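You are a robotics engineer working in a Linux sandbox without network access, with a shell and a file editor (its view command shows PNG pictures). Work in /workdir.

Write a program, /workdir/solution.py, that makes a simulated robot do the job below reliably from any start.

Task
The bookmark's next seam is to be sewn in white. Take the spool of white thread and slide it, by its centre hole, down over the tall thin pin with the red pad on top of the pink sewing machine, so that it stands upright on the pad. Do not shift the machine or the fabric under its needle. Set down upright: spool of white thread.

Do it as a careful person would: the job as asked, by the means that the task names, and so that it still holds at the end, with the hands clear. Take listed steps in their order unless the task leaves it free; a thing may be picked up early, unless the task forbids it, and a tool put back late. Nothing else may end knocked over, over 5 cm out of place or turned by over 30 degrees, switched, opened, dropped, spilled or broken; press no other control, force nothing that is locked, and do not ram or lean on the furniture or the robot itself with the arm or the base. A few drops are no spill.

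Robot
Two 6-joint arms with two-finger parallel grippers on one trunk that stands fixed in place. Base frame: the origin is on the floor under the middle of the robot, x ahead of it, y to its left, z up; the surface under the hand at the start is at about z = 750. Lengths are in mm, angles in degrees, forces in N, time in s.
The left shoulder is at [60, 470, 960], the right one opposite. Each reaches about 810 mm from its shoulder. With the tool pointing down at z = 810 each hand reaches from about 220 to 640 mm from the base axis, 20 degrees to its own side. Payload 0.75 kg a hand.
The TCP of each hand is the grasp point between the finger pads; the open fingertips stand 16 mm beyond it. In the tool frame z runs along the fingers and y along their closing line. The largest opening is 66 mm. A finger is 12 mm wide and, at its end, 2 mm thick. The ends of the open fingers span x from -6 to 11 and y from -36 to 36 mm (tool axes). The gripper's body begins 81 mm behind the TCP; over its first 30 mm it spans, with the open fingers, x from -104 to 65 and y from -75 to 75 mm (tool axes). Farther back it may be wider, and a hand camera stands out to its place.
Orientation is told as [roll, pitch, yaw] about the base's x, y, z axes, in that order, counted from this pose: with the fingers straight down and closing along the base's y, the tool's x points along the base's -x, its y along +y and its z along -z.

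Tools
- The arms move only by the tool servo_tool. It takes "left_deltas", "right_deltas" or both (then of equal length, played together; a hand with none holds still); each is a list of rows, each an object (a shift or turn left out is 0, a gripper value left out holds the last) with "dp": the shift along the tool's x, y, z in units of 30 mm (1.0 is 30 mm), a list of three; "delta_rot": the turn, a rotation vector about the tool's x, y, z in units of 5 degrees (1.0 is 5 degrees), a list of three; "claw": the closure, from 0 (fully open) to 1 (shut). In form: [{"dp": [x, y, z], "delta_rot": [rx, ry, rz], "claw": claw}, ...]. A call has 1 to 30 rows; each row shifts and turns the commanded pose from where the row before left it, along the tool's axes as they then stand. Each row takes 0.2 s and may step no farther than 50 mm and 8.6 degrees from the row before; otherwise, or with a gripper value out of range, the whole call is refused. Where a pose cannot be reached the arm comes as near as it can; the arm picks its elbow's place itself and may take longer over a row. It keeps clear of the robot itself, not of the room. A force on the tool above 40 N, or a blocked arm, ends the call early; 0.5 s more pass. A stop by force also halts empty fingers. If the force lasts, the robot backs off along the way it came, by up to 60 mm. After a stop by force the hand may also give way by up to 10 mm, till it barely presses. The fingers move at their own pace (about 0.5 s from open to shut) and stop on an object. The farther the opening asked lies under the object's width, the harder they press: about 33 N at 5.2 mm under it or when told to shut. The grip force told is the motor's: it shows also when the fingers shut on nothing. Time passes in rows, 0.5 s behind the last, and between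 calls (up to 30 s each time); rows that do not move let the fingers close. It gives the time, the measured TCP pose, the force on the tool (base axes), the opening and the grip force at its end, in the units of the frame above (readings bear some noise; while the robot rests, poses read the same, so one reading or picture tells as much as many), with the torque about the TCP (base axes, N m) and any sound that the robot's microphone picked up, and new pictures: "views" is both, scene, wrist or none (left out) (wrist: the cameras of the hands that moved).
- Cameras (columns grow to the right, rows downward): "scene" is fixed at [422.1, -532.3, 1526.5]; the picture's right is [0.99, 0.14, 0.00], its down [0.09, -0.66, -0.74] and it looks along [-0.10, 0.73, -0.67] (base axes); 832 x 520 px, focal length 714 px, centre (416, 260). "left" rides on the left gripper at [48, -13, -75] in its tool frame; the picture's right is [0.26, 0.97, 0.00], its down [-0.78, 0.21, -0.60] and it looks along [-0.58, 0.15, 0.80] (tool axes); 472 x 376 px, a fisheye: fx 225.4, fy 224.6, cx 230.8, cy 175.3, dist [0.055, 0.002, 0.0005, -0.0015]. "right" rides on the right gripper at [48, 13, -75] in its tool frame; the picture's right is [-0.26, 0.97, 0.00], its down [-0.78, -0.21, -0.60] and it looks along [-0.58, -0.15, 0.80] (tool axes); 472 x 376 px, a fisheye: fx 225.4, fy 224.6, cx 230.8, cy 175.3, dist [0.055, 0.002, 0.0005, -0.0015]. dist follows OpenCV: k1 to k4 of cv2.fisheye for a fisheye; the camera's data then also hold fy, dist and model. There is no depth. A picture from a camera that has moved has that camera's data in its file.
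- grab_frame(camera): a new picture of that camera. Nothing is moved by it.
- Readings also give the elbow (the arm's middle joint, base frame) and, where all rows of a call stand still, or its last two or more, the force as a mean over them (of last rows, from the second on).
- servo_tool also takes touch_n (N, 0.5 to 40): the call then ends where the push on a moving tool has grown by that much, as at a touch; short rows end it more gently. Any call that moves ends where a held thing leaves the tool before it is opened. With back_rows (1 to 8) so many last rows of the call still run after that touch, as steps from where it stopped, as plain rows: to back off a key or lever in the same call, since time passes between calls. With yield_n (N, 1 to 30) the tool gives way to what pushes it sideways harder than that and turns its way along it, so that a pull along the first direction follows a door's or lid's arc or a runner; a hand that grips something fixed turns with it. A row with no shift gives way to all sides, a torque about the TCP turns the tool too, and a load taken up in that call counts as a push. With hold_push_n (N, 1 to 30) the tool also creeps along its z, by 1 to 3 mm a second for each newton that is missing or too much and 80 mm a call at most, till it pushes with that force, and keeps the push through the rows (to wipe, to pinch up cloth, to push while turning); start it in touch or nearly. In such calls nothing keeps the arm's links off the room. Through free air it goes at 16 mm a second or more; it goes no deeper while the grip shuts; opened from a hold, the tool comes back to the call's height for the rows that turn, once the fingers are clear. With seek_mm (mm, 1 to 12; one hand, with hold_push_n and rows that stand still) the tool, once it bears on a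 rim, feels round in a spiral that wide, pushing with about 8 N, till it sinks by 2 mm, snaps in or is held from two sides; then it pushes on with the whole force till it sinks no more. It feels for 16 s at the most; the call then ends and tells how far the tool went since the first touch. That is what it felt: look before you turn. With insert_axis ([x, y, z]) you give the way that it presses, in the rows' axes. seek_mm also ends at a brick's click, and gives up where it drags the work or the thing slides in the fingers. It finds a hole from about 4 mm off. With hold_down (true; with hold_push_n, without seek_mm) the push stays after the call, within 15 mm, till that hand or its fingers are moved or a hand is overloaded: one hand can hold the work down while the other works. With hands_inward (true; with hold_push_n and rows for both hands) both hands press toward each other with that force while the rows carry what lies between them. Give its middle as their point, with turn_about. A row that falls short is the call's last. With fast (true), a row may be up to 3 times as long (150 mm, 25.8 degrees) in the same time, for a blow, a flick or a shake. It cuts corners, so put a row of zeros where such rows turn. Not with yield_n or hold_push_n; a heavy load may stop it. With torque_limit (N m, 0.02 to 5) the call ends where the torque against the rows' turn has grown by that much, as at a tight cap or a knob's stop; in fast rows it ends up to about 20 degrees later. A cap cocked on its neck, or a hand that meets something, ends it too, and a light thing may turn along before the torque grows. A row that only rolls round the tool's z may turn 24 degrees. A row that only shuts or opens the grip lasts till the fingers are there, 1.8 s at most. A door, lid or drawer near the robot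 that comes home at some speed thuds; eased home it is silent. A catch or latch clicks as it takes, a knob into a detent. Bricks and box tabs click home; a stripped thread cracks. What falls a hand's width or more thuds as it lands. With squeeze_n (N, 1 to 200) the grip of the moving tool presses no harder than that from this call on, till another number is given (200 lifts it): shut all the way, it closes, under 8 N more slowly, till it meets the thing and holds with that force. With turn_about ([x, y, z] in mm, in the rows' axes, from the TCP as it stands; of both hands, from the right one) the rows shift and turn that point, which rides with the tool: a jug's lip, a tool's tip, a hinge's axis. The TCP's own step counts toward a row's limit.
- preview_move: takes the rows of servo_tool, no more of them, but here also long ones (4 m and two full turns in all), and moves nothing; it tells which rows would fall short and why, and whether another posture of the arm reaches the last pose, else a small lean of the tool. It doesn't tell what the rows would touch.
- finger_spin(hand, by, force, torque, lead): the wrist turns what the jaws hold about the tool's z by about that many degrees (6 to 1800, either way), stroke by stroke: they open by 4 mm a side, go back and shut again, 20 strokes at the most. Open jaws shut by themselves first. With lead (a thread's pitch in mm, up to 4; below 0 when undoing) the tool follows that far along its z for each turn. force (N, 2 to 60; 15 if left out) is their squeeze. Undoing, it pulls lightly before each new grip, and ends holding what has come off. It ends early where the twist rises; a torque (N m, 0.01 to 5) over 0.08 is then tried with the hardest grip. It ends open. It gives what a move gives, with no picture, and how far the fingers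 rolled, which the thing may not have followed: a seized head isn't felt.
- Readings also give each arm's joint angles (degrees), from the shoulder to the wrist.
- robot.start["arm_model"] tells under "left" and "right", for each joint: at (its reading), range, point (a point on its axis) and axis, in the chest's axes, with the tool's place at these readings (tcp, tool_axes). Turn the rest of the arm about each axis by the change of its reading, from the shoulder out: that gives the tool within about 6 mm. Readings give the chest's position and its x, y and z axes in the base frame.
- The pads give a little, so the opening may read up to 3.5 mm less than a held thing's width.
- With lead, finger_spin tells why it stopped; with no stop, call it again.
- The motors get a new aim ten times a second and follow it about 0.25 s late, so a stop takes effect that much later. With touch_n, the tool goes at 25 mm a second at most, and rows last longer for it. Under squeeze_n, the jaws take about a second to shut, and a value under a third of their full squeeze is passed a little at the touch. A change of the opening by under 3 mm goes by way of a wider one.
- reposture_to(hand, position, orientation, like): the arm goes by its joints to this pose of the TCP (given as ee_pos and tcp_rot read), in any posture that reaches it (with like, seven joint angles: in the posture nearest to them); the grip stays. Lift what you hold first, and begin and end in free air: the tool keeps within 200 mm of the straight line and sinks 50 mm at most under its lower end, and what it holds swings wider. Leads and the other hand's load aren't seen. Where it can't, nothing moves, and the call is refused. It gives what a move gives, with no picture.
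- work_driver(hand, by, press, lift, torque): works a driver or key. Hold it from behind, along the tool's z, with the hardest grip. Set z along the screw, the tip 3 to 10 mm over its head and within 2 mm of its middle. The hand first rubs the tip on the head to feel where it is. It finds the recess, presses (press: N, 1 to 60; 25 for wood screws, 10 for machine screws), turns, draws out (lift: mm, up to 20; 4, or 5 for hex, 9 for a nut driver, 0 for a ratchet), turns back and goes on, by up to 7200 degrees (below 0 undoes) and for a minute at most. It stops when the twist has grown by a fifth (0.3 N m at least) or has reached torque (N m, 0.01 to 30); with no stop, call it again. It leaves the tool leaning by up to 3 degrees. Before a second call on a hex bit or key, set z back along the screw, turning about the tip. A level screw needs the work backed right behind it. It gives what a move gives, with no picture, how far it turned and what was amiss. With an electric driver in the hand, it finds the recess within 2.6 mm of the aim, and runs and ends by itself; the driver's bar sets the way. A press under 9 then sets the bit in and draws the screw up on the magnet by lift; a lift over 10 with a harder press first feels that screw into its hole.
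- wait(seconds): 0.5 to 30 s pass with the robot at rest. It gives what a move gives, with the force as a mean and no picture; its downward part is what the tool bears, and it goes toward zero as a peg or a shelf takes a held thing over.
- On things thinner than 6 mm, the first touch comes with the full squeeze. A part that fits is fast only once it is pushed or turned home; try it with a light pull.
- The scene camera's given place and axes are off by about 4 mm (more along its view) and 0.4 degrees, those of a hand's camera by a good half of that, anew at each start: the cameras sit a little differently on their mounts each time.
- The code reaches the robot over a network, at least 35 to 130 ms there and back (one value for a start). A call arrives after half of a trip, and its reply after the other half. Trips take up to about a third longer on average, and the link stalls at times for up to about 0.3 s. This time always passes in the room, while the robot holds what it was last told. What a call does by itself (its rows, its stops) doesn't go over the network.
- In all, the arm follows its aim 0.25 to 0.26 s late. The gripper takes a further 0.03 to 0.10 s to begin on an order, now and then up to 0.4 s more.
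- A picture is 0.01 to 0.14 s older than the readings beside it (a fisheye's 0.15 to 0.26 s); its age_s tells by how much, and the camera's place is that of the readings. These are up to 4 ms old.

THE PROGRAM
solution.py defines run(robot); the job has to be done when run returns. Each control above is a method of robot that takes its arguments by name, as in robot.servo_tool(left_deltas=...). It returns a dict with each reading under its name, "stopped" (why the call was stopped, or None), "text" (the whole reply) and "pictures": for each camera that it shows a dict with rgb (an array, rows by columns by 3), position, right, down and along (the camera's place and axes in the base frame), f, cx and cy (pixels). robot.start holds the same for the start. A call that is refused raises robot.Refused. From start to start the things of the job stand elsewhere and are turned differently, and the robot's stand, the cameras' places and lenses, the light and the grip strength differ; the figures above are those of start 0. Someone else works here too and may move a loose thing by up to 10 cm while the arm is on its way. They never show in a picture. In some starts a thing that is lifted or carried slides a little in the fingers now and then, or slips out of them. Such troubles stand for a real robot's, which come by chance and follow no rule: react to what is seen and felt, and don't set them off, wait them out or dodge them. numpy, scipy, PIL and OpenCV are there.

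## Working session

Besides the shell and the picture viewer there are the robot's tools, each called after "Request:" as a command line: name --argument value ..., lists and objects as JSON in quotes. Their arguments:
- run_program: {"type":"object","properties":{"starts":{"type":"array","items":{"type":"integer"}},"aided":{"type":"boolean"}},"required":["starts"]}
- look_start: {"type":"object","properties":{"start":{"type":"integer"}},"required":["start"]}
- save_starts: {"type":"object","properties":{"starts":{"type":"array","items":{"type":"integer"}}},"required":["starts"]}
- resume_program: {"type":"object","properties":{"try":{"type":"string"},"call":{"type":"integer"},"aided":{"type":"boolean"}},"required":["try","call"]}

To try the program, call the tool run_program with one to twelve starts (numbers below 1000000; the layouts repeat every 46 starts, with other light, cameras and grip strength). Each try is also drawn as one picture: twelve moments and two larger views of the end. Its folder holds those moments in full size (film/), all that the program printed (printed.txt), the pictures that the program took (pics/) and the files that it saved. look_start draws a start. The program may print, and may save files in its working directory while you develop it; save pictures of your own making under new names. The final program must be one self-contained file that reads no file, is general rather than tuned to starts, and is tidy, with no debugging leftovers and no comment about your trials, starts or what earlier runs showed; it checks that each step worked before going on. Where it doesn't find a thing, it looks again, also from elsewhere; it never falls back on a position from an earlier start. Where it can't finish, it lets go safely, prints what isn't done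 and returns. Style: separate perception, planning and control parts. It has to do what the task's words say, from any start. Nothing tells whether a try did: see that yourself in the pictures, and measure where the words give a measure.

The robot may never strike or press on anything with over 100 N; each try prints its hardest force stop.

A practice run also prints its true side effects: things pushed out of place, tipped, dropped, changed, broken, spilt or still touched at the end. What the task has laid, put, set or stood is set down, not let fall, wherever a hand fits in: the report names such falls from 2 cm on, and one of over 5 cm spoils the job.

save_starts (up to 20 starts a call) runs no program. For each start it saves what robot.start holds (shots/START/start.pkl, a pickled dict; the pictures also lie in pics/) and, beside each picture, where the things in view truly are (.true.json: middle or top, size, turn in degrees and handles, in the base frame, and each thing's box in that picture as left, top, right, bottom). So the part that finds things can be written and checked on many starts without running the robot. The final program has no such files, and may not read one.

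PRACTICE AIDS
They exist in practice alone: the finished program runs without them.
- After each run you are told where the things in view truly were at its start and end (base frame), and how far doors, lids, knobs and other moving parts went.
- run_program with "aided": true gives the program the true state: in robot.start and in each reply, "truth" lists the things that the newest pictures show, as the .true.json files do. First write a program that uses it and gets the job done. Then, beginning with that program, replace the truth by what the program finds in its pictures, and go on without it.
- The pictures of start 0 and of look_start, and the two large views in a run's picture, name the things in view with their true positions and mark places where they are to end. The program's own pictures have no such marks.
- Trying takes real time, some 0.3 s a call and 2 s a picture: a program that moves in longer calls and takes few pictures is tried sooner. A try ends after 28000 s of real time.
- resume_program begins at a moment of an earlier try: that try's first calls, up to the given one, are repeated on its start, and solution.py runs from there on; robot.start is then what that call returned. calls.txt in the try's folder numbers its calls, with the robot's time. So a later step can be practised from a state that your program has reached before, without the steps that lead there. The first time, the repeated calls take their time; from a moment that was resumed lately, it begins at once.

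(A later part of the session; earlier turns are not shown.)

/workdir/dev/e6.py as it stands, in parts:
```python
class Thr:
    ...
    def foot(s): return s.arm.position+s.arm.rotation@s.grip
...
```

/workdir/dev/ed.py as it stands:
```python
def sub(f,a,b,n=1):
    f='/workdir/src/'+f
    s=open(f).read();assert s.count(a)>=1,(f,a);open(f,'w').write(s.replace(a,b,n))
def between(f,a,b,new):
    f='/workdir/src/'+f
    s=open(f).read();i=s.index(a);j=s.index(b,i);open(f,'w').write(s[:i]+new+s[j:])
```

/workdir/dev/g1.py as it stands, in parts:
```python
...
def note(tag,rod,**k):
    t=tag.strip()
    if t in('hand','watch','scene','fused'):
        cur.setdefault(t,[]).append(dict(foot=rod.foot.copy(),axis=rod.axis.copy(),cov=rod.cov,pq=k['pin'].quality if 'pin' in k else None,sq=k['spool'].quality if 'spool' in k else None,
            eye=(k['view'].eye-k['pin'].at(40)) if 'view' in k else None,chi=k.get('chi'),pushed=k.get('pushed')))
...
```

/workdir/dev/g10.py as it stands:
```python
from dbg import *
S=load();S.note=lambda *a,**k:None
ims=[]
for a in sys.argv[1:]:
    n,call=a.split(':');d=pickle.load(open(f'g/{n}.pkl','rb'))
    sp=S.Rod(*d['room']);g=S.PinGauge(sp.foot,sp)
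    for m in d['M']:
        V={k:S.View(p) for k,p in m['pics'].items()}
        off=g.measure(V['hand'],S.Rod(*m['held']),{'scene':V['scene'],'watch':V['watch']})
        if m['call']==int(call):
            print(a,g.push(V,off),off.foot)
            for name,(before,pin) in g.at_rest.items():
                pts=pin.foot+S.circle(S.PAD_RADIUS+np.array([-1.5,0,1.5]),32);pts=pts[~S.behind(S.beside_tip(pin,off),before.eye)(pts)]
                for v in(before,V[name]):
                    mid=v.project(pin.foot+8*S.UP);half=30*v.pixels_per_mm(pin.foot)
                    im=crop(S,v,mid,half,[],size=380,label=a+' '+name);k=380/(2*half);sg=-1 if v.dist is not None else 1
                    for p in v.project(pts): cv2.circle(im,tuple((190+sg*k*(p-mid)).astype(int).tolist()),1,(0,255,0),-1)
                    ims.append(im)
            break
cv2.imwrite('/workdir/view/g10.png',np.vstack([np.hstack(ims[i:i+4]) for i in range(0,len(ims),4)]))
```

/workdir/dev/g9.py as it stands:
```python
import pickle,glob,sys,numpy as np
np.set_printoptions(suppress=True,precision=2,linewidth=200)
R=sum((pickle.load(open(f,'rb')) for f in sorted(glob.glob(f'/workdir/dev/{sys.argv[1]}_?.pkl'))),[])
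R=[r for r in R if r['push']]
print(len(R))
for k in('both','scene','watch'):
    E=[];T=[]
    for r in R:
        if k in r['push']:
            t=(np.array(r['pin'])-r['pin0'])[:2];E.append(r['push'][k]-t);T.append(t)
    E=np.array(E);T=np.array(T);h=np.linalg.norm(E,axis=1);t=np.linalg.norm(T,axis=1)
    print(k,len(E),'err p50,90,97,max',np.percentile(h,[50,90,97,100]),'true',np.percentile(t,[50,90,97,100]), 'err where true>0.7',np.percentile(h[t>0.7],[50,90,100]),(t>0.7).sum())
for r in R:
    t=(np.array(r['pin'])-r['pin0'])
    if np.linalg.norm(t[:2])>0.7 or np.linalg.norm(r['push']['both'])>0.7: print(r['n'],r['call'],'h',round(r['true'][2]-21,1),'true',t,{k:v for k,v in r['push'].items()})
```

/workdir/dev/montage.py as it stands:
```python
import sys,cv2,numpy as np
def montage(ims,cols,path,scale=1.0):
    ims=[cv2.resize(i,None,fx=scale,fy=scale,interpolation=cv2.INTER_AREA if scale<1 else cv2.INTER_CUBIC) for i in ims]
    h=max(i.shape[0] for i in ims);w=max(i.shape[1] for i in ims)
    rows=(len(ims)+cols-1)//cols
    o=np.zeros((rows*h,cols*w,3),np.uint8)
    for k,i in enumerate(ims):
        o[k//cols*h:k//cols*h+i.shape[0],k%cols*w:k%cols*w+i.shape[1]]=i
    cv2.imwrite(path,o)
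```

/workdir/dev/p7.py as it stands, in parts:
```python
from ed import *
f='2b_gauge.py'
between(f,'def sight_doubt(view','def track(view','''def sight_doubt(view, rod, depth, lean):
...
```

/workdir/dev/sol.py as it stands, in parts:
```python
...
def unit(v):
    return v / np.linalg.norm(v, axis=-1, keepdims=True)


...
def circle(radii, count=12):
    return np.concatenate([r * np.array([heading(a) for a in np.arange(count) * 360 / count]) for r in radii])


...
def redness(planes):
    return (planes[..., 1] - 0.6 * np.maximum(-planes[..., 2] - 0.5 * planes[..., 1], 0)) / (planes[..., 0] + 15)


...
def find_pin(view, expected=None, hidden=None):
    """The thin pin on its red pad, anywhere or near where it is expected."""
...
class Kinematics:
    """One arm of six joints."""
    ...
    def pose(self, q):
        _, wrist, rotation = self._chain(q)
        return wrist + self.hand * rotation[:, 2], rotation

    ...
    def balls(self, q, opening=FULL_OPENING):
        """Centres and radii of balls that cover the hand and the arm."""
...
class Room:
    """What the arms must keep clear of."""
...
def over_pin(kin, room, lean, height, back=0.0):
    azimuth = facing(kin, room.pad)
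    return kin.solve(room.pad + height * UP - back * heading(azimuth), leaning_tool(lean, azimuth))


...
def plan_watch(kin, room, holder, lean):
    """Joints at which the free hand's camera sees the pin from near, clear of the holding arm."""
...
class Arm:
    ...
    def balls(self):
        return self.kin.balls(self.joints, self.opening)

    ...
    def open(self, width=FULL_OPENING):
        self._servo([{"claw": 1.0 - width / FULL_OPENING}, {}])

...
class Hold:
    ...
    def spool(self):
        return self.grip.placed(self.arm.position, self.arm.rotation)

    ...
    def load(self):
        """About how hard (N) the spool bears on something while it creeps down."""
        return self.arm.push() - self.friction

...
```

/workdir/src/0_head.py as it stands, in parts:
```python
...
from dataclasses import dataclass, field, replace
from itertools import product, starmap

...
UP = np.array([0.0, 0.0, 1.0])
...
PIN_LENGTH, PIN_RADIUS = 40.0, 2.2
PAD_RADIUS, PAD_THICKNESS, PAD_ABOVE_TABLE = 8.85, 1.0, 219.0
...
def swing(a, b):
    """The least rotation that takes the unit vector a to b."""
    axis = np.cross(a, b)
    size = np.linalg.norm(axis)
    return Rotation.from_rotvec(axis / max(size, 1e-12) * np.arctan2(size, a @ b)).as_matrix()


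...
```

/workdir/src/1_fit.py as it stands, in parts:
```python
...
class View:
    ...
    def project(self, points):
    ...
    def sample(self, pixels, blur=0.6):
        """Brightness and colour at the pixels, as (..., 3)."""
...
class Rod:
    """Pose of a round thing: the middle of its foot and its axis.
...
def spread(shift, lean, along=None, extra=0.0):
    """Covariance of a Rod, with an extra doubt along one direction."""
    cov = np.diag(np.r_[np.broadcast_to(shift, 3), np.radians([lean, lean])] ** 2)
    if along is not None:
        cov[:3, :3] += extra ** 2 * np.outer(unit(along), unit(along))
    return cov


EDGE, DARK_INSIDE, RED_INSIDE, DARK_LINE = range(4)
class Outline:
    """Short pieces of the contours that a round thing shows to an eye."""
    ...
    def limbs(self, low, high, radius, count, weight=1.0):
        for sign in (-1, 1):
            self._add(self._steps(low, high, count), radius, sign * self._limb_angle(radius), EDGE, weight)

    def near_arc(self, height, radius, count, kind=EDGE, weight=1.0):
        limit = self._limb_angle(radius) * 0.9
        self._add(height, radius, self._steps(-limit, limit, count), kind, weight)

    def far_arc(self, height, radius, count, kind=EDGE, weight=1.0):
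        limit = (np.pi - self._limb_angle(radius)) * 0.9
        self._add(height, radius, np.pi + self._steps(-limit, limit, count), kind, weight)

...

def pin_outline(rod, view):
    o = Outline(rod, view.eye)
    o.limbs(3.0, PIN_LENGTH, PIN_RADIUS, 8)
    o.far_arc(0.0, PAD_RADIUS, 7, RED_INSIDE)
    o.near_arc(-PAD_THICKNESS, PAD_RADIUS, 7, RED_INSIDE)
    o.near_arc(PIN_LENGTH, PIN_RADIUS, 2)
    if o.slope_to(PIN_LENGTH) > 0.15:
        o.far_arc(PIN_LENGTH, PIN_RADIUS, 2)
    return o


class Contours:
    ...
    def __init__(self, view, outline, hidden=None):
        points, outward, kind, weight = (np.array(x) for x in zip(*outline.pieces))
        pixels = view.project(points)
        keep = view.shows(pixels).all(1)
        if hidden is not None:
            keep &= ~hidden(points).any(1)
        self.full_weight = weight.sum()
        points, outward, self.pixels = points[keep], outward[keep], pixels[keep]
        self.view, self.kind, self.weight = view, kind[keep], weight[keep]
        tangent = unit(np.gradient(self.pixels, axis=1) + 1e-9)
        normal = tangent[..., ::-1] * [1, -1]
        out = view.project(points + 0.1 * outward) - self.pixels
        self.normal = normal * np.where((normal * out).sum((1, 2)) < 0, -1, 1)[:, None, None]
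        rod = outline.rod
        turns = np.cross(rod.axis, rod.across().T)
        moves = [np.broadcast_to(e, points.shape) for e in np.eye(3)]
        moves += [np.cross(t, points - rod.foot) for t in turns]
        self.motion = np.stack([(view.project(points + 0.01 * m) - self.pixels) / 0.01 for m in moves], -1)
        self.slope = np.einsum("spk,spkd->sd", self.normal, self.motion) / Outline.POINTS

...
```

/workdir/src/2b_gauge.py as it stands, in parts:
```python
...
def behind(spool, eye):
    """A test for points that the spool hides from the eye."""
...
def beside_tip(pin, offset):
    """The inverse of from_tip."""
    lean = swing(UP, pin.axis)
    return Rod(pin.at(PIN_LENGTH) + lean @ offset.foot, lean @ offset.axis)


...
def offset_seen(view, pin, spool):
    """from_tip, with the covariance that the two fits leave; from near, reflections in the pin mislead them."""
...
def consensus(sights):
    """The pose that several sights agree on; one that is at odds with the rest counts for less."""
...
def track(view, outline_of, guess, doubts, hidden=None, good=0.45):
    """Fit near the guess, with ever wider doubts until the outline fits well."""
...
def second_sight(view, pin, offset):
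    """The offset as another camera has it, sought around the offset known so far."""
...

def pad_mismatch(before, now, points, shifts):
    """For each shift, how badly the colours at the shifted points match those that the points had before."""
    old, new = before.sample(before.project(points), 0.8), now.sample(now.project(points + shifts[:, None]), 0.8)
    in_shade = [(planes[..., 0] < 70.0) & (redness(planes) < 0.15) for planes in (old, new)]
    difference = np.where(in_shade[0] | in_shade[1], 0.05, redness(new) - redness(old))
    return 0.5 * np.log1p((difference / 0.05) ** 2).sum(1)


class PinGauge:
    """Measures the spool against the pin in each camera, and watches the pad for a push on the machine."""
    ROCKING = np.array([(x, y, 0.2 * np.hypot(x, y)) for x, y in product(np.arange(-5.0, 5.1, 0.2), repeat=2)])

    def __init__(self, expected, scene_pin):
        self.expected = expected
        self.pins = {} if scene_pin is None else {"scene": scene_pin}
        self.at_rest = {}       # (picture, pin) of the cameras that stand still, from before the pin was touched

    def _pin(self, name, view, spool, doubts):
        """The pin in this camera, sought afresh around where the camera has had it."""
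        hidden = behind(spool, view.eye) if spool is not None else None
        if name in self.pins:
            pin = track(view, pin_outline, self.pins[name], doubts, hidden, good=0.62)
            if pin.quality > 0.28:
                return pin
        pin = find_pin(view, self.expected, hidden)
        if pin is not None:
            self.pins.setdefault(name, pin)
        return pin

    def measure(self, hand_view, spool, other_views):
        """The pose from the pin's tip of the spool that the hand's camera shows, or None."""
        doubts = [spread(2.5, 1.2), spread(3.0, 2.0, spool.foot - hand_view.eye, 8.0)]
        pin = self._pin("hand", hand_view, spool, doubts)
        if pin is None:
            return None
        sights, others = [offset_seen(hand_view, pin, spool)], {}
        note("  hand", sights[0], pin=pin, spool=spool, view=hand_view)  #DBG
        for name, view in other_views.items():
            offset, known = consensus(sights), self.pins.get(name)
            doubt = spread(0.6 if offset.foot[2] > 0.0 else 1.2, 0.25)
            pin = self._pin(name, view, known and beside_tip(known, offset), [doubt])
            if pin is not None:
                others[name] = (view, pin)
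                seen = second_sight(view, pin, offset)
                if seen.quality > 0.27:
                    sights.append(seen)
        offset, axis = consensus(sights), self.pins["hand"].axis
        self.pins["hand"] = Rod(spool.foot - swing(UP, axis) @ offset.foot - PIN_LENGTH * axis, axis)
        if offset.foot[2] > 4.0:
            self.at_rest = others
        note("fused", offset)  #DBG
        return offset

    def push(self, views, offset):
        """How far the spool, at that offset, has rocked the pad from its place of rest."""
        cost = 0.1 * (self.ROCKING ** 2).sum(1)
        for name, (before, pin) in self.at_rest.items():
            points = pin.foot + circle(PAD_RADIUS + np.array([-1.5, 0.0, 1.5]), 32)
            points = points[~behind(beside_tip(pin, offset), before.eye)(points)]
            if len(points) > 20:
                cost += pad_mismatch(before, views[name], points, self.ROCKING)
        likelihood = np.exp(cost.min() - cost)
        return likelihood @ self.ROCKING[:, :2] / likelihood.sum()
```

View /workdir/view/g10.png

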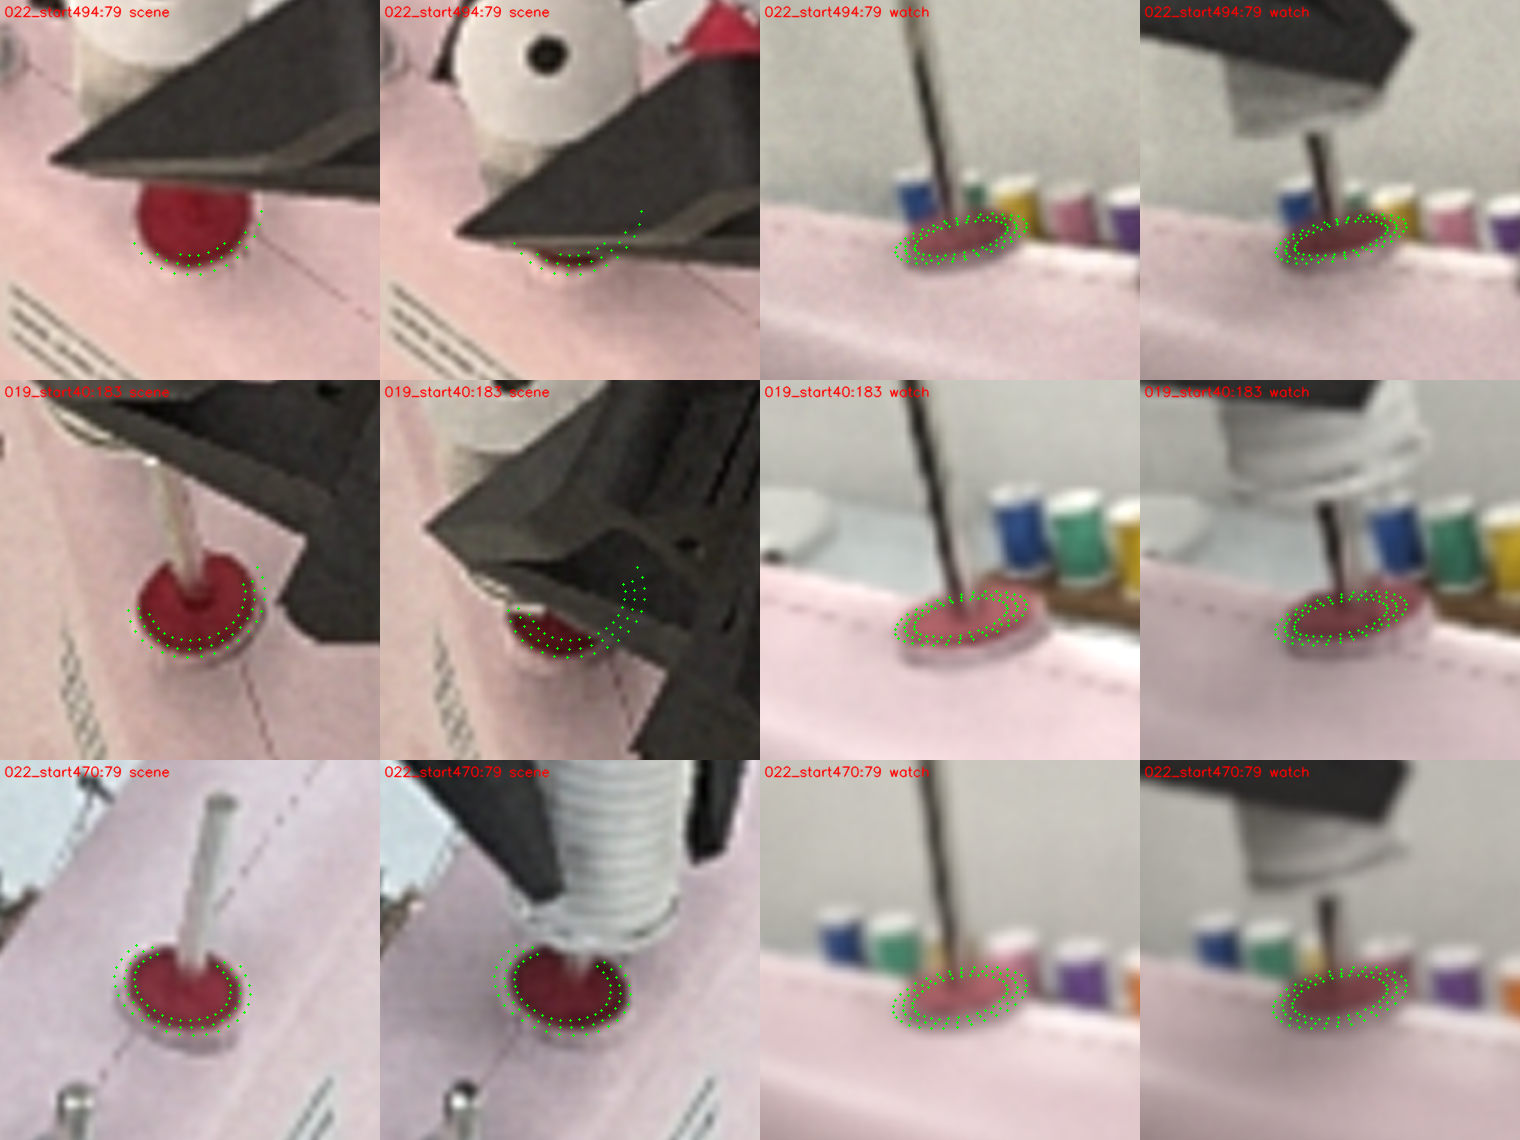

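```bash
cd /workdir/dev && python - <<'E'
from ed import *
sub('1_fit.py','''def pin_outline(rod, view):
    o = Outline(rod, view.eye)
    o.limbs(3.0, PIN_LENGTH, PIN_RADIUS, 8)
    o.far_arc(0.0, PAD_RADIUS, 7, RED_INSIDE)
    o.near_arc(-PAD_THICKNESS, PAD_RADIUS, 7, RED_INSIDE)
''','''def pin_outline(rod, view, shaft_weight=1.0):
    o = Outline(rod, view.eye)
    o.limbs(3.0, PIN_LENGTH, PIN_RADIUS, 8, shaft_weight)
    o.far_arc(0.0, PAD_RADIUS, 7, RED_INSIDE, 2.0 - shaft_weight)
    o.near_arc(-PAD_THICKNESS, PAD_RADIUS, 7, RED_INSIDE, 2.0 - shaft_weight)
''')
sub('1_fit.py','''        self.full_weight = weight.sum()
''','')
sub('0_head.py','from itertools import','from functools import partial\nfrom itertools import')
between('2b_gauge.py','def pad_mismatch','@@@@' if 0 else 'class PinGauge','''def pad_mismatch(before, now, points, shifts):
    """For each shift, how badly the colours at the shifted points match those that the points had before."""
    old, new = before.sample(before.project(points), 0.8), now.sample(now.project(points + shifts[:, None]), 0.8)
    around = np.concatenate([old[None], new[np.linalg.norm(shifts, axis=1) < 2.0]])
    by_a_finger = ((around[..., 0] < 70.0) & (redness(around) < 0.15)).any(0)
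    difference = (redness(new) - redness(old))[:, ~by_a_finger]
    return 0.5 * np.log1p((difference / 0.05) ** 2).sum(1) * (difference.shape[1] > 15)


''')
s=open('/workdir/src/2b_gauge.py').read()
s=s[:s.index('class PinGauge')]+'''class PinGauge:
    """Measures the spool against the pin in each camera, and watches the pad for a push on the machine."""
    ROCKING = np.array([(x, y, 0.2 * np.hypot(x, y)) for x, y in product(np.arange(-5.0, 5.1, 0.2), repeat=2)])

    def __init__(self, expected, scene_pin):
        self.expected = expected
        self.pins = {} if scene_pin is None else {"scene": scene_pin}
        self.at_rest = {}       # (picture, pin) of the cameras that stand still, from before the pin was touched

    def _pin(self, name, view, spool, doubts):
        """The pin in this camera, sought afresh around where the camera has had it."""
        hidden = behind(spool, view.eye) if spool is not None else None
        if name in self.pins:
            outline = partial(pin_outline, shaft_weight=0.5 if name == "hand" else 1.0)
            pin = track(view, outline, self.pins[name], doubts, hidden, good=0.66)
            if pin.quality > 0.28:
                return pin
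        pin = find_pin(view, self.expected, hidden)
        if pin is not None:
            self.pins.setdefault(name, pin)
        return pin

    def measure(self, hand_view, spool, other_views):
        """The pose from the pin's tip of the spool that the hand's camera shows, or None."""
        doubts = [spread(2.5, 1.2), spread(3.0, 2.0, spool.foot - hand_view.eye, 8.0)]
        pin = self._pin("hand", hand_view, spool, doubts)
        if pin is None:
            return None
        sights, others = [offset_seen(hand_view, pin, spool)], {}
        note("  hand", sights[0], pin=pin, spool=spool, view=hand_view)  #DBG
        for name, view in other_views.items():
            offset, known = consensus(sights), self.pins.get(name)
            doubt = spread(0.6 if offset.foot[2] > 0.0 else 1.2, 0.25)
            pin = self._pin(name, view, known and beside_tip(known, offset), [doubt])
            if pin is not None:
                others[name] = (view, pin)
                seen = second_sight(view, pin, offset)
                if seen.quality > (0.45 if view.dist is None else 0.3):
                    sights.append(seen)
        offset, axis = consensus(sights), self.pins["hand"].axis
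        self.pins["hand"] = Rod(spool.foot - swing(UP, axis) @ offset.foot - PIN_LENGTH * axis, axis)
        if offset.foot[2] > 4.0:
            self.at_rest = others
        note("fused", offset)  #DBG
        return offset

    def push(self, views, offset, likely):
        """How far the spool, at that offset, has rocked the pad from its place; `likely` if no camera can tell."""
        cost = 0.2 * ((self.ROCKING[:, :2] - likely) ** 2).sum(1)
        for name, (before, pin) in self.at_rest.items():
            points = pin.foot + circle(PAD_RADIUS + np.array([-1.5, 0.0, 1.5]), 32)
            points = points[~behind(beside_tip(pin, offset), before.eye)(points)]
            if len(points):
                cost += pad_mismatch(before, views[name], points, self.ROCKING)
        likelihood = np.exp(cost.min() - cost)
        return likelihood @ self.ROCKING[:, :2] / likelihood.sum()
'''
open('/workdir/src/2b_gauge.py','w').write(s)
E
sed -i 's/g.push(V,off)/g.push(V,off,np.zeros(2))/g' g1.py g10.py
(python g1.py c 0 2 & python g1.py c 1 2; wait); python g2.py b v; python g2.py c v; python g9.py c
```

```text
far 93 fused mean [ 0.09 -0.36  1.73] sd [1.59 1.6  1.31] xy p50,90,97,max [ 1.    1.9   2.84 14.59] tilt -0.89 1.13
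      021_start468 95 [-10.96  -9.62   7.55]
      021_start468 90 [-7.68 -8.66  6.96]
      024_start1015 38 [ 0.73 -4.24  5.22]
      019_start40 153 [-2.38  0.04  1.05]
   hand 93 lat,up,depth mean [ 0.25  2.23 -2.14] sd [1.41 1.86 3.66] mad [1.33 1.57 2.64] claimed [1.03 1.57 4.41]
   watch 93 lat,up,depth mean [ 0.46  2.24 -0.43] sd [2.02 1.94 4.09] mad [1.12 1.19 3.29] claimed [1.03 1.38 5.89]
   scene 85 lat,up,depth mean [0.39 0.93 3.82] sd [2.08 0.85 9.82] mad [0.68 0.78 9.67] claimed [ 0.56  0.55 18.56]
tip 96 fused mean [ 0.11 -0.21  1.55] sd [1.44 1.52 1.14] xy p50,90,97,max [ 0.89  1.6   2.12 17.98] tilt -0.75 1.23
      021_start468 106 [-12.9  -12.53   6.64]
      013_start10 97 [-1.05  2.27  1.72]
      011_start5 39 [-2.02 -1.25 -1.07]
      022_start497 41 [-0.83  1.9   4.46]
   hand 96 lat,up,depth mean [ 0.06  1.45 -1.09] sd [1.08 1.82 2.21] mad [1.33 1.04 1.62] claimed [1.01 1.6  4.02]
   watch 96 lat,up,depth mean [0.28 1.94 0.23] sd [1.81 1.79 4.59] mad [0.9 1.1 4.6] claimed [1.02 1.38 5.83]
   scene 87 lat,up,depth mean [0.27 0.77 1.33] sd [2.   0.79 9.74] mad [0.7  0.69 8.52] claimed [ 0.55  0.55 18.17]
on 122 fused mean [ 0.11 -0.07  0.99] sd [0.72 0.63 1.16] xy p50,90,97,max [0.75 1.42 2.33 2.83] tilt -0.3 1.28
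      013_start27 57 [-2.4  -1.5  10.01]
      022_start497 73 [2.08 1.44 4.06]
      013_start10 106 [-2.36  0.82  1.25]
      018_start43 62 [-2.11 -1.23 -0.68]
   hand 122 lat,up,depth mean [-0.01  0.58 -0.3 ] sd [0.94 0.8  0.71] mad [1.03 0.74 0.71] claimed [1.04 1.56 3.93]
   watch 122 lat,up,depth mean [ 0.17  1.47 -0.1 ] sd [0.79 1.75 4.44] mad [0.78 1.03 4.79] claimed [1.02 1.38 5.96]
   scene 110 lat,up,depth mean [ 0.27  0.6  -0.6 ] sd [0.8  0.94 9.32] mad [0.59 0.67 9.89] claimed [ 0.57  0.55 18.6 ]
far 93 fused mean [ 0.3  -0.12  1.6 ] sd [0.78 0.8  0.93] xy p50,90,97,max [0.93 1.72 2.34 3.1 ] tilt -0.84 1.17
      013_start30 33 [ 3.09 -0.25  0.24]
      011_start5 43 [0.99 2.15 1.69]
      022_start470 40 [ 1.52 -1.78  3.21]
      019_start40 153 [-2.33  0.14  1.11]
   hand 93 lat,up,depth mean [ 0.16  1.89 -1.47] sd [1.15 1.7  3.44] mad [1.22 1.36 2.32] claimed [1.06 1.59 4.47]
   watch 93 lat,up,depth mean [ 0.2   2.22 -0.52] sd [1.1  1.97 4.54] mad [1.08 1.14 3.5 ] claimed [1.03 1.39 5.87]
   scene 85 lat,up,depth mean [0.15 0.83 3.31] sd [0.68 0.69 9.45] mad [0.62 0.82 8.66] claimed [ 0.55  0.55 18.56]
tip 96 fused mean [0.29 0.01 1.53] sd [0.53 0.99 1.29] xy p50,90,97,max [0.86 1.53 1.94 6.23] tilt -0.84 1.02
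      021_start465 360 [2.15 5.84 9.93]
      013_start33 38 [ 0.07 -2.02  2.02]
      022_start497 41 [-0.93  1.79  4.52]
      011_start5 54 [1.01 1.64 1.75]
   hand 96 lat,up,depth mean [ 0.05  1.03 -0.56] sd [1.03 1.74 2.05] mad [1.27 0.79 1.45] claimed [1.02 1.58 3.99]
   watch 96 lat,up,depth mean [0.07 1.89 0.09] sd [0.88 1.82 4.61] mad [0.88 1.01 4.18] claimed [1.02 1.38 5.81]
   scene 87 lat,up,depth mean [0.1  0.72 1.53] sd [ 0.64  0.74 10.08] mad [0.71 0.63 9.55] claimed [ 0.55  0.55 18.14]
on 122 fused mean [ 0.16 -0.03  0.87] sd [0.56 0.51 0.68] xy p50,90,97,max [0.69 1.14 1.45 1.79] tilt -0.39 0.85
      022_start470 79 [ 1.79 -0.08  1.65]
      019_start65 137 [-1.68  0.39  1.3 ]
      013_start30 64 [ 0.01 -1.56  0.49]
      022_start494 79 [ 1.31 -0.7   0.65]
   hand 122 lat,up,depth mean [-0.05  0.37 -0.13] sd [0.72 0.65 0.65] mad [0.68 0.63 0.72] claimed [1.06 1.54 3.9 ]
   watch 122 lat,up,depth mean [ 0.14  1.36 -0.02] sd [0.77 1.4  4.12] mad [0.8  1.   4.59] claimed [1.02 1.39 5.96]
   scene 110 lat,up,depth mean [ 0.24  0.59 -0.78] sd [0.8  0.96 9.61] mad [0.6  0.69 9.59] claimed [ 0.57  0.55 18.61]
156
both 156 err p50,90,97,max [ 0.1   0.72  1.55 70.26] true [ 0.    1.21  2.24 70.26] err where true>0.7 [ 0.34  2.25 70.26] 32
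scene 145 err p50,90,97,max [ 0.07  0.59  1.83 70.23] true [ 0.    1.41  2.24 70.26] err where true>0.7 [ 0.37  2.25 70.23] 32
watch 156 err p50,90,97,max [ 0.78  1.93  2.9  70.72] true [ 0.    1.21  2.24 70.26] err where true>0.7 [ 0.7   3.56 70.72] 32
011_start5 73 h -10.0 true [ 0. -1.  0.] {'both': array([-0.  , -0.46]), 'scene': array([-0.  , -0.57]), 'watch': array([-0.29, -0.25])}
012_start42 75 h -19.0 true [-1. -1.  0.] {'both': array([-1.18, -1.08]), 'scene': array([-1.14, -1.02]), 'watch': array([-1.12, -1.24])}
014_start75 87 h -11.0 true [-1.  1.  0.] {'both': array([-1.2 ,  1.15]), 'scene': array([-1.2 ,  1.07]), 'watch': array([-1.05,  1.46])}
014_start75 96 h -25.0 true [-3.  2.  1.] {'both': array([-2.67,  1.98]), 'scene': array([-2.65,  1.98]), 'watch': array([-2.86,  1.83])}
019_start37 172 h -22.0 true [-1.  0.  0.] {'both': array([-0.96, -0.02]), 'scene': array([-0.76,  0.04]), 'watch': array([-1.11, -0.11])}
019_start40 173 h -6.0 true [1. 0. 0.] {'both': array([ 0.72, -0.  ]), 'scene': array([ 0.72, -0.  ]), 'watch': array([0.68, 0.  ])}
019_start40 183 h -22.0 true [1. 0. 0.] {'both': array([1.4 , 0.07]), 'scene': array([1.06, 0.23]), 'watch': array([1.72, 0.31])}
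021_start41 113 h -23.0 true [-1.  0.  0.] {'both': array([-0.75,  0.09]), 'scene': array([-0.74,  0.17]), 'watch': array([-1.64, -0.68])}
022_start470 69 h -11.0 true [-1.  0.  0.] {'both': array([-1.03,  0.56]), 'scene': array([-1.06,  0.71]), 'watch': array([-1.72, -0.48])}
022_start470 79 h -21.0 true [1. 1. 0.] {'both': array([0.37, 0.37]), 'scene': array([0.42, 0.5 ]), 'watch': array([-1.  , -0.88])}
022_start486 79 h -21.0 true [2. 0. 0.] {'both': array([1.71, 0.  ]), 'scene': array([1.87, 0.2 ]), 'watch': array([ 0.94, -0.71])}
022_start497 81 h -25.0 true [0. 0. 0.] {'both': array([0.96, 0.35]), 'scene': array([0., 0.]), 'watch': array([0.96, 0.35])}
024_start1015 84 h -20.0 true [1. 0. 0.] {'both': array([ 0.81, -0.14]), 'scene': array([0.76, 0.02]), 'watch': array([ 1.17, -0.59])}
011_start42 102 h -8.0 true [-1. -1.  0.] {'both': array([-0.75, -0.88]), 'scene': array([-0.81, -0.91]), 'watch': array([-0.58, -0.93])}
011_start42 132 h 3.0 true [ 0. -1.  0.] {'both': array([-0.01,  0.16]), 'scene': array([-0.1 ,  0.01]), 'watch': array([-0.57,  1.29])}
011_start42 143 h -1.0 true [ 0. -1.  0.] {'both': array([0.02, 0.23]), 'scene': array([-0.09,  0.04]), 'watch': array([-1.1 ,  2.43])}
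011_start42 164 h 2.0 true [ 0. -1.  0.] {'both': array([-0.04,  0.13]), 'scene': array([-0.02,  0.15]), 'watch': array([-0.39,  0.67])}
011_start42 178 h -11.0 true [-1. -2.  0.] {'both': array([-1.42, -1.16]), 'scene': array([-1.56, -1.35]), 'watch': array([-1.38, -0.79])}
011_start42 208 h 2.0 true [ 0. -2.  0.] {'both': array([-0.  ,  0.06]), 'scene': array([0.09, 0.14]), 'watch': array([-0.75,  1.1 ])}
011_start42 221 h -11.0 true [-1. -2.  0.] {'both': array([-0.94,  0.27]), 'scene': array([-0.92,  0.26]), 'watch': array([-1.17,  0.64])}
013_start26 122 h -26.0 true [1. 0. 0.] {'both': array([0.35, 0.19]), 'scene': array([0.45, 0.22]), 'watch': array([-0.72, -0.48])}
013_start30 78 h -19.0 true [-1.  0.  0.] {'both': array([-0.94,  0.23]), 'scene': array([0., 0.]), 'watch': array([-0.94,  0.23])}
014_start77 56 h -11.0 true [1. 0. 0.] {'both': array([1.17, 0.13]), 'scene': array([1.31, 0.03]), 'watch': array([0.9 , 0.16])}
014_start77 59 h -12.0 true [1. 0. 0.] {'both': array([1.05, 0.16]), 'scene': array([1.19, 0.03]), 'watch': array([0.83, 0.18])}
019_start39 92 h -11.0 true [-2.  0.  0.] {'both': array([-1.79,  0.04]), 'scene': array([-1.79,  0.12]), 'watch': array([-2.15, -0.42])}
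020_start462 113 h -11.0 true [-1.  0.  0.] {'both': array([-0.86,  0.09]), 'scene': array([-0.92,  0.12]), 'watch': array([-0.76,  0.09])}
020_start462 121 h -21.0 true [-1.  1.  0.] {'both': array([-1.01,  0.65]), 'scene': array([-1.  ,  0.61]), 'watch': array([-1.04,  0.74])}
021_start466 176 h 1.0 true [-29. -64.   0.] {'both': array([-0., -0.]), 'scene': array([-0.  , -0.07]), 'watch': array([-0.69,  0.68])}
021_start466 183 h -11.0 true [-29. -64.   0.] {'both': array([-0.  , -0.01]), 'scene': array([ 0.  , -0.07]), 'watch': array([-0.98,  0.86])}
021_start466 191 h -21.0 true [-29. -64.   0.] {'both': array([-0.,  0.]), 'scene': array([-0.  , -0.04]), 'watch': array([-0.75,  0.83])}
021_start468 118 h -8.0 true [0. 0. 0.] {'both': array([-0.86,  0.46]), 'scene': array([0., 0.]), 'watch': array([-0.86,  0.46])}
021_start468 128 h -23.0 true [0. 0. 0.] {'both': array([-0.74,  0.36]), 'scene': array([0., 0.]), 'watch': array([-0.74,  0.36])}
022_start494 70 h -8.0 true [-1.  0.  0.] {'both': array([-0.67, -0.02]), 'scene': array([-0.71,  0.05]), 'watch': array([-1.13, -0.58])}
022_start498 173 h 1.0 true [0. 0. 0.] {'both': array([-0.75, -0.14]), 'watch': array([-0.75, -0.14])}
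022_start498 185 h -11.0 true [0. 0. 0.] {'both': array([-1.02, -0.54]), 'watch': array([-1.02, -0.54])}
022_start498 194 h -23.0 true [0. 0. 0.] {'both': array([-1.1 , -0.63]), 'watch': array([-1.1 , -0.63])}
024_start1017 71 h -10.0 true [-2.  0.  0.] {'both': array([-2.43,  0.08]), 'scene': array([-2.44,  0.06]), 'watch': array([-2.23,  0.23])}
024_start1017 79 h -20.0 true [-2.  0.  0.] {'both': array([-1.8 ,  0.08]), 'scene': array([-1.8 ,  0.16]), 'watch': array([-1.79, -0.12])}
```

```bash
cd /workdir/dev && cat g3.py; python g3.py 021_start465 360 | tail -20
```

```text
from dbg import *
S=load()
SH=[]
def note(tag,rod,**k):
    s=tag
    if rod is not None: s+=f' {rod.foot} lean{np.degrees(rod.axis[:2])}'
    for n,v in k.items():
        if isinstance(v,S.Rod): s+=f' {n}.q={v.quality:.2f}'+(f' {v.foot} {np.degrees(v.axis[:2])}' if n=='pin' else '')
        elif isinstance(v,float): s+=f' {n}={v:.2f}'
        elif n!='view': s+=f' {n}={v}'
    if 'pic' not in tag and SH[-1]['show']: print(s)
    if 'pin' in k and 'spool' in k: SH[-1][tag.strip()]=crop(S,k['view'],k['view'].project(k['pin'].at(30)),52*k['view'].pixels_per_mm(k['pin'].foot),[(S.pin_outline,k['pin']),(S.spool_outline,k['spool'])],330,SH[-1]['n'],dot=14)
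S.note=note
d=pickle.load(open(f'/workdir/dev/g/{sys.argv[1]}.pkl','rb'));sel=[int(x) for x in sys.argv[2].split(',')]
sp=S.Rod(*d['room']);g=S.PinGauge(sp.foot,sp)
for m in d['M']:
    if m['call']>max(sel): break
    V={k:S.View(p) for k,p in m['pics'].items()}
    SH.append({'n':str(m['call']),'show':m['call'] in sel})
    for k,v in V.items(): SH[-1][k]=crop(S,v,v.project(sp.at(30)),70*v.pixels_per_mm(sp.foot),[],330,'-')
    if m['call'] in sel: print('==',m['call'],'TRUE foot~',np.array(m['spool'][0])-m['pin']-61*S.UP,m['spool'][1])
    g.measure(V['hand'],S.Rod(*m['held']),{'scene':V['scene'],'watch':V['watch']})
cv2.imwrite('/workdir/view/g3.png',np.hstack([np.vstack([d[k] for k in('hand','watch','scene')]) for d in SH if d['show']]))
== 360 TRUE foot~ [10. -6. 12.] 3
  hand [ 5.49 -8.47 28.12] lean[-4.11 -4.23] pin.q=0.55 [519.59   6.78 956.38] [10.24 -3.83] spool.q=0.67
  scene [10.74 -2.83 17.32] lean[ 0.49 -1.22] pin.q=0.68 [517.34   6.95 964.67] [0.14 0.29] spool.q=0.67
  watch [11.86 -7.65 13.57] lean[-1.04 -2.85] pin.q=0.46 [516.42  13.82 978.7 ] [-7.05  6.46] spool.q=0.27
fused [11.96  0.16 21.94] lean[ 0.52 -0.86]
```

```bash
cd /workdir/dev && ls ../shots | wc -l; ls ../shots/0 ../shots/0/pics; python - <<'E'
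import json
d=json.load(open('/workdir/shots/0/pics/000_scene.true.json'))
print(str(d)[:1500])
E
cat z3.py; cat show.sh
```

```text
60
../shots/0:
pics
start.pkl

../shots/0/pics:
000_left.json
000_left.png
000_left.true.json
000_right.json
000_right.png
000_right.true.json
000_scene.json
000_scene.png
000_scene.true.json
{'time_s': 0.0, 'things': [{'name': 'spool of white thread', 'centre': [372.0, -13.0, 771.0], 'size': [26.0, 26.0, 42.0], 'yaw': -79.0, 'tilt': 0, 'foot_top_z': [750.0, 792.0], 'box': [428, 413, 449, 450]}, {'name': 'spool pin', 'top': [522.0, 10.0, 969.0], 'size': [27.0, 27.0], 'yaw': -90.0}, {'name': 'thread tension knob', 'centre': [466.0, 50.0, 924.0], 'handles': [[467.0, 50.0, 923.0]], 'moves': 'turns', 'axis': [0.99, 0.0, -0.17], 'pivot': [485.0, 50.0, 920.0], 'now': 135.0, 'shut_open': [0.0, 270.0], 'box': [520, 311, 536, 328]}, {'name': 'sewing light button', 'centre': [485.0, -42.0, 930.0], 'handles': [[481.0, -42.0, 931.0]], 'moves': 'slides', 'axis': [0.99, 0.0, -0.17], 'now': -0.0, 'shut_open': [0.0, 2.0], 'box': [540, 374, 547, 385]}, {'name': 'bobbin winder spindle', 'centre': [522.0, -32.0, 974.0], 'moves': 'turns', 'axis': [0.0, 0.0, 1.0], 'pivot': [522.0, -32.0, 968.0], 'now': -0.0, 'shut_open': [0.0, 360.0], 'box': [580, 341, 590, 356]}, {'name': 'speed switch', 'centre': [478.0, -51.0, 905.0], 'handles': [[478.0, -51.0, 905.0]], 'moves': 'slides', 'axis': [0.0, -1.0, 0.0], 'now': 0.0, 'shut_open': [0.0, 10.0], 'box': [531, 397, 539, 405]}, {'name': 'spindle cap', 'centre': [467.0, 1.0, 925.0], 'size': [14.0, 14.0, 4.0], 'yaw': -90.0, 'tilt': 80, 'foot_top_z': [918.0, 933.0], 'box': [524, 344, 531, 357]}, {'name': 'top thread bobbin', 'centre': [475.0, 1.0, 924.0], 'size': [20.0, 20.0, 11.0], 'yaw': -90.0, 'tilt': 80, 'foot_top_z': [912.0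, 935.0], 'box': [52
import glob,re,numpy as np
for f in sorted(glob.glob('/workdir/runs/0[12][0-9]_*/out.txt')):
    n=f.split('/')[-2]
    if int(n[:3])<13: continue
    h=None;m0=None;ev=[];att=0;last=None;tag=''
    for l in open(f):
        if l.startswith('MACHINE'):
            c,y,t=eval(l[8:])
            if m0 is None: m0=(np.array(c),y)
            else: ev.append(f'{tag}{h}:{np.array(c)[:2]-m0[0][:2]}'.replace('. ',',').replace('.]',']').replace(' ','')+f'{y-m0[1]:+.0f}'+(f't{t}' if t else ''))
        elif 'steer' in l:
            h=round(float(re.search(r'off=\[(.*?)\]',l).group(1).split()[2]));tag=''
        elif ' fused ' in l:
            z=float(re.search(r'fused \[(.*?)\]',l).group(1).split()[2]);h=round(z);tag='m'
            att+= -5<z<8 and (last is not None and last>8); last=z
        elif '] down' in l: tag='rel'
    print(n,'att',att,' '.join(ev)[:260])
#!/bin/bash
# compact log view
grep -v -e ' arm ' -e ' near ' -e ' search ' -e ' look ' -e ' grasp ' /workdir/runs/$1/out.txt | sed -e 's/ sd\[[^]]*\]//' -e 's/  */ /g' -e 's/\[ /[/g' -e 's/|[0-9]*\]/]/' | cut -c1-${2:-130}
```

```bash
cd /workdir/dev && cat > h1.py <<'E'
from dbg import *
S=load();S.note=lambda *a,**k:None
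seen=set()
for f in sorted(glob.glob('/workdir/shots/*/start.pkl'),key=lambda f:int(f.split('/')[-2])):
    n=int(f.split('/')[-2])
    if n%46 in seen: continue
    seen.add(n%46)
    st=pickle.load(open(f,'rb'));T={t['name']:t for t in json.load(open(f'/workdir/shots/{n}/pics/000_scene.true.json'))['things']}
    if 'spool pin' not in T: continue
    kins={h:S.Kinematics(h,st) for h in('left','right')}
    room=S.Room(np.array(T['spool pin']['top']),T['spool pin']['yaw']+180.);eye=np.array(st['pictures']['scene']['position'])
    s=f'{n} {room.pad[:2]} '
    for h,w in(('left','right'),('right','left')):
        if S.over_pin(kins[h],room,50.,91.) is None: s+=f' | {h}: -';continue
        t0=time.time()
        try: q=S.plan_watch(kins[w],room,kins[h],50.,eye)
        except TypeError: q=S.plan_watch(kins[w],room,kins[h],50.)
        if q is None: s+=f' | {h}: nowatch';continue
        def gap(b):
            rays=S.unit(room.pad+np.outer([0,30,60],S.UP)-eye)
            return (np.linalg.norm(np.cross(rays[:,None],b[0]-eye),axis=-1)-b[1]).min()
        p,r=kins[w].pose(q)
        s+=f' | {h}: dist {np.linalg.norm(p-room.pad):.0f} up {p[2]-room.pad[2]:.0f} watcher gap {gap(kins[w].balls(q)):.0f} holder gap {gap(kins[h].balls(S.over_pin(kins[h],room,50.,70.),40.)):.0f} {time.time()-t0:.1f}s'
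    print(s)
E
python h1.py
```

```text
0 [522.  10.]  | left: dist 116 up 66 watcher gap 22 holder gap 3 0.0s | right: dist 116 up 66 watcher gap 66 holder gap -28 0.0s
1 [522.  60.]  | left: dist 116 up 66 watcher gap 83 holder gap 9 0.0s | right: dist 116 up 66 watcher gap 79 holder gap -7 0.0s
2 [522.  60.]  | left: dist 116 up 66 watcher gap 58 holder gap 9 0.0s | right: dist 116 up 66 watcher gap 49 holder gap -11 0.0s
3 [572.  60.]  | left: dist 131 up 69 watcher gap 3 holder gap 0 0.0s | right: -
4 [472.  10.]  | left: dist 108 up 65 watcher gap 56 holder gap -7 0.0s | right: dist 108 up 65 watcher gap 53 holder gap 11 0.0s
5 [522.  10.]  | left: dist 116 up 66 watcher gap -24 holder gap 0 0.0s | right: dist 116 up 66 watcher gap 70 holder gap -9 0.0s
6 [472.  60.]  | left: dist 108 up 65 watcher gap 56 holder gap 10 0.0s | right: dist 108 up 65 watcher gap 35 holder gap -12 0.0s
7 [522.  10.]  | left: dist 116 up 66 watcher gap 55 holder gap 8 0.0s | right: dist 116 up 66 watcher gap 65 holder gap -11 0.0s
8 [472.  60.]  | left: dist 108 up 65 watcher gap 64 holder gap -7 0.0s | right: dist 108 up 65 watcher gap 66 holder gap 12 0.0s
9 [522.  60.]  | left: dist 116 up 66 watcher gap 47 holder gap 7 0.0s | right: dist 116 up 66 watcher gap 45 holder gap -15 0.0s
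10 [572.  60.]  | left: dist 131 up 69 watcher gap 70 holder gap -19 0.0s | right: -
11 [522.  60.]  | left: dist 116 up 66 watcher gap 47 holder gap 7 0.0s | right: dist 116 up 66 watcher gap 49 holder gap -16 0.0s
12 [522.  10.]  | left: dist 116 up 66 watcher gap 74 holder gap -6 0.0s | right: dist 116 up 66 watcher gap 79 holder gap 12 0.0s
13 [522. 110.]  | left: dist 123 up 68 watcher gap 61 holder gap 8 0.0s | right: -
14 [572.  10.]  | left: dist 131 up 69 watcher gap 87 holder gap 10 0.0s | right: dist 131 up 69 watcher gap 53 holder gap -10 0.0s
15 [522.  10.]  | left: dist 116 up 66 watcher gap 46 holder gap 8 0.0s | right: dist 116 up 66 watcher gap 60 holder gap -14 0.0s
16 [522. 110.]  | left: dist 123 up 68 watcher gap 26 holder gap 4 0.0s | right: -
17 [522.  60.]  | left: dist 116 up 66 watcher gap 70 holder gap 11 0.0s | right: dist 116 up 66 watcher gap 66 holder gap -6 0.0s
18 [522.  60.]  | left: dist 116 up 66 watcher gap 56 holder gap 8 0.0s | right: dist 116 up 66 watcher gap 43 holder gap -11 0.0s
19 [522.  60.]  | left: dist 116 up 66 watcher gap 80 holder gap -8 0.0s | right: dist 116 up 66 watcher gap 79 holder gap 12 0.0s
20 [572.  60.]  | left: dist 131 up 69 watcher gap 90 holder gap -10 0.0s | right: -
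21 [522.  60.]  | left: dist 116 up 66 watcher gap 74 holder gap -10 0.0s | right: dist 116 up 66 watcher gap 66 holder gap 8 0.0s
22 [522.  60.]  | left: dist 116 up 66 watcher gap 38 holder gap 7 0.0s | right: dist 116 up 66 watcher gap 58 holder gap -17 0.0s
23 [472.  60.]  | left: dist 108 up 65 watcher gap 55 holder gap -9 0.0s | right: dist 108 up 65 watcher gap 49 holder gap 10 0.0s
24 [522.  60.]  | left: dist 116 up 66 watcher gap 46 holder gap -10 0.0s | right: dist 116 up 66 watcher gap 61 holder gap 9 0.0s
25 [522.  60.]  | left: dist 116 up 66 watcher gap 57 holder gap 6 0.0s | right: dist 116 up 66 watcher gap 70 holder gap -16 0.0s
26 [522.  60.]  | left: dist 116 up 66 watcher gap 47 holder gap 7 0.0s | right: dist 116 up 66 watcher gap 44 holder gap -15 0.0s
27 [522.  60.]  | left: dist 116 up 66 watcher gap 75 holder gap -21 0.0s | right: dist 116 up 66 watcher gap -9 holder gap -7 0.0s
28 [522.  10.]  | left: dist 116 up 66 watcher gap 61 holder gap 10 0.0s | right: dist 116 up 66 watcher gap 65 holder gap -8 0.0s
29 [472.  10.]  | left: dist 108 up 65 watcher gap 49 holder gap -18 0.0s | right: dist 108 up 65 watcher gap 28 holder gap 7 0.0s
30 [522. 110.]  | left: dist 123 up 68 watcher gap 81 holder gap -22 0.0s | right: -
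31 [522.  60.]  | left: dist 116 up 66 watcher gap 46 holder gap 7 0.0s | right: dist 116 up 66 watcher gap 43 holder gap -14 0.0s
32 [572.  10.]  | left: dist 131 up 69 watcher gap 65 holder gap 7 0.0s | right: dist 131 up 69 watcher gap 77 holder gap -11 0.0s
33 [622.  60.]  | left: dist 146 up 72 watcher gap 48 holder gap 2 0.0s | right: -
34 [522.  60.]  | left: dist 116 up 66 watcher gap 64 holder gap 10 0.0s | right: dist 116 up 66 watcher gap 64 holder gap -6 0.0s
35 [522.  10.]  | left: dist 116 up 66 watcher gap 80 holder gap -2 0.0s | right: dist 116 up 66 watcher gap 82 holder gap 6 0.0s
36 [ 447. -291.]  | left: - | right: dist 137 up 80 watcher gap 99 holder gap 12 0.0s
37 [572.  60.]  | left: dist 131 up 69 watcher gap 96 holder gap 6 0.0s | right: -
38 [472. 110.]  | left: dist 116 up 66 watcher gap 77 holder gap -7 0.0s | right: -
39 [572.  10.]  | left: dist 131 up 69 watcher gap 84 holder gap 10 0.0s | right: dist 131 up 69 watcher gap 69 holder gap -6 0.0s
40 [522. 110.]  | left: dist 123 up 68 watcher gap 74 holder gap -13 0.0s | right: -
41 [522.  60.]  | left: dist 116 up 66 watcher gap 60 holder gap 10 0.0s | right: dist 116 up 66 watcher gap 56 holder gap -9 0.0s
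42 [ 482. -327.]  | left: - | right: dist 182 up 88 watcher gap 116 holder gap 6 0.0s
43 [472.  60.]  | left: dist 108 up 65 watcher gap -11 holder gap 1 0.0s | right: dist 108 up 65 watcher gap 53 holder gap -12 0.0s
44 [522.  60.]  | left: dist 116 up 66 watcher gap 69 holder gap 11 0.0s | right: dist 116 up 66 watcher gap 67 holder gap -7 0.0s
45 [472.  60.]  | left: dist 108 up 65 watcher gap 37 holder gap 8 0.0s | right: dist 108 up 65 watcher gap 44 holder gap -18 0.0s
```

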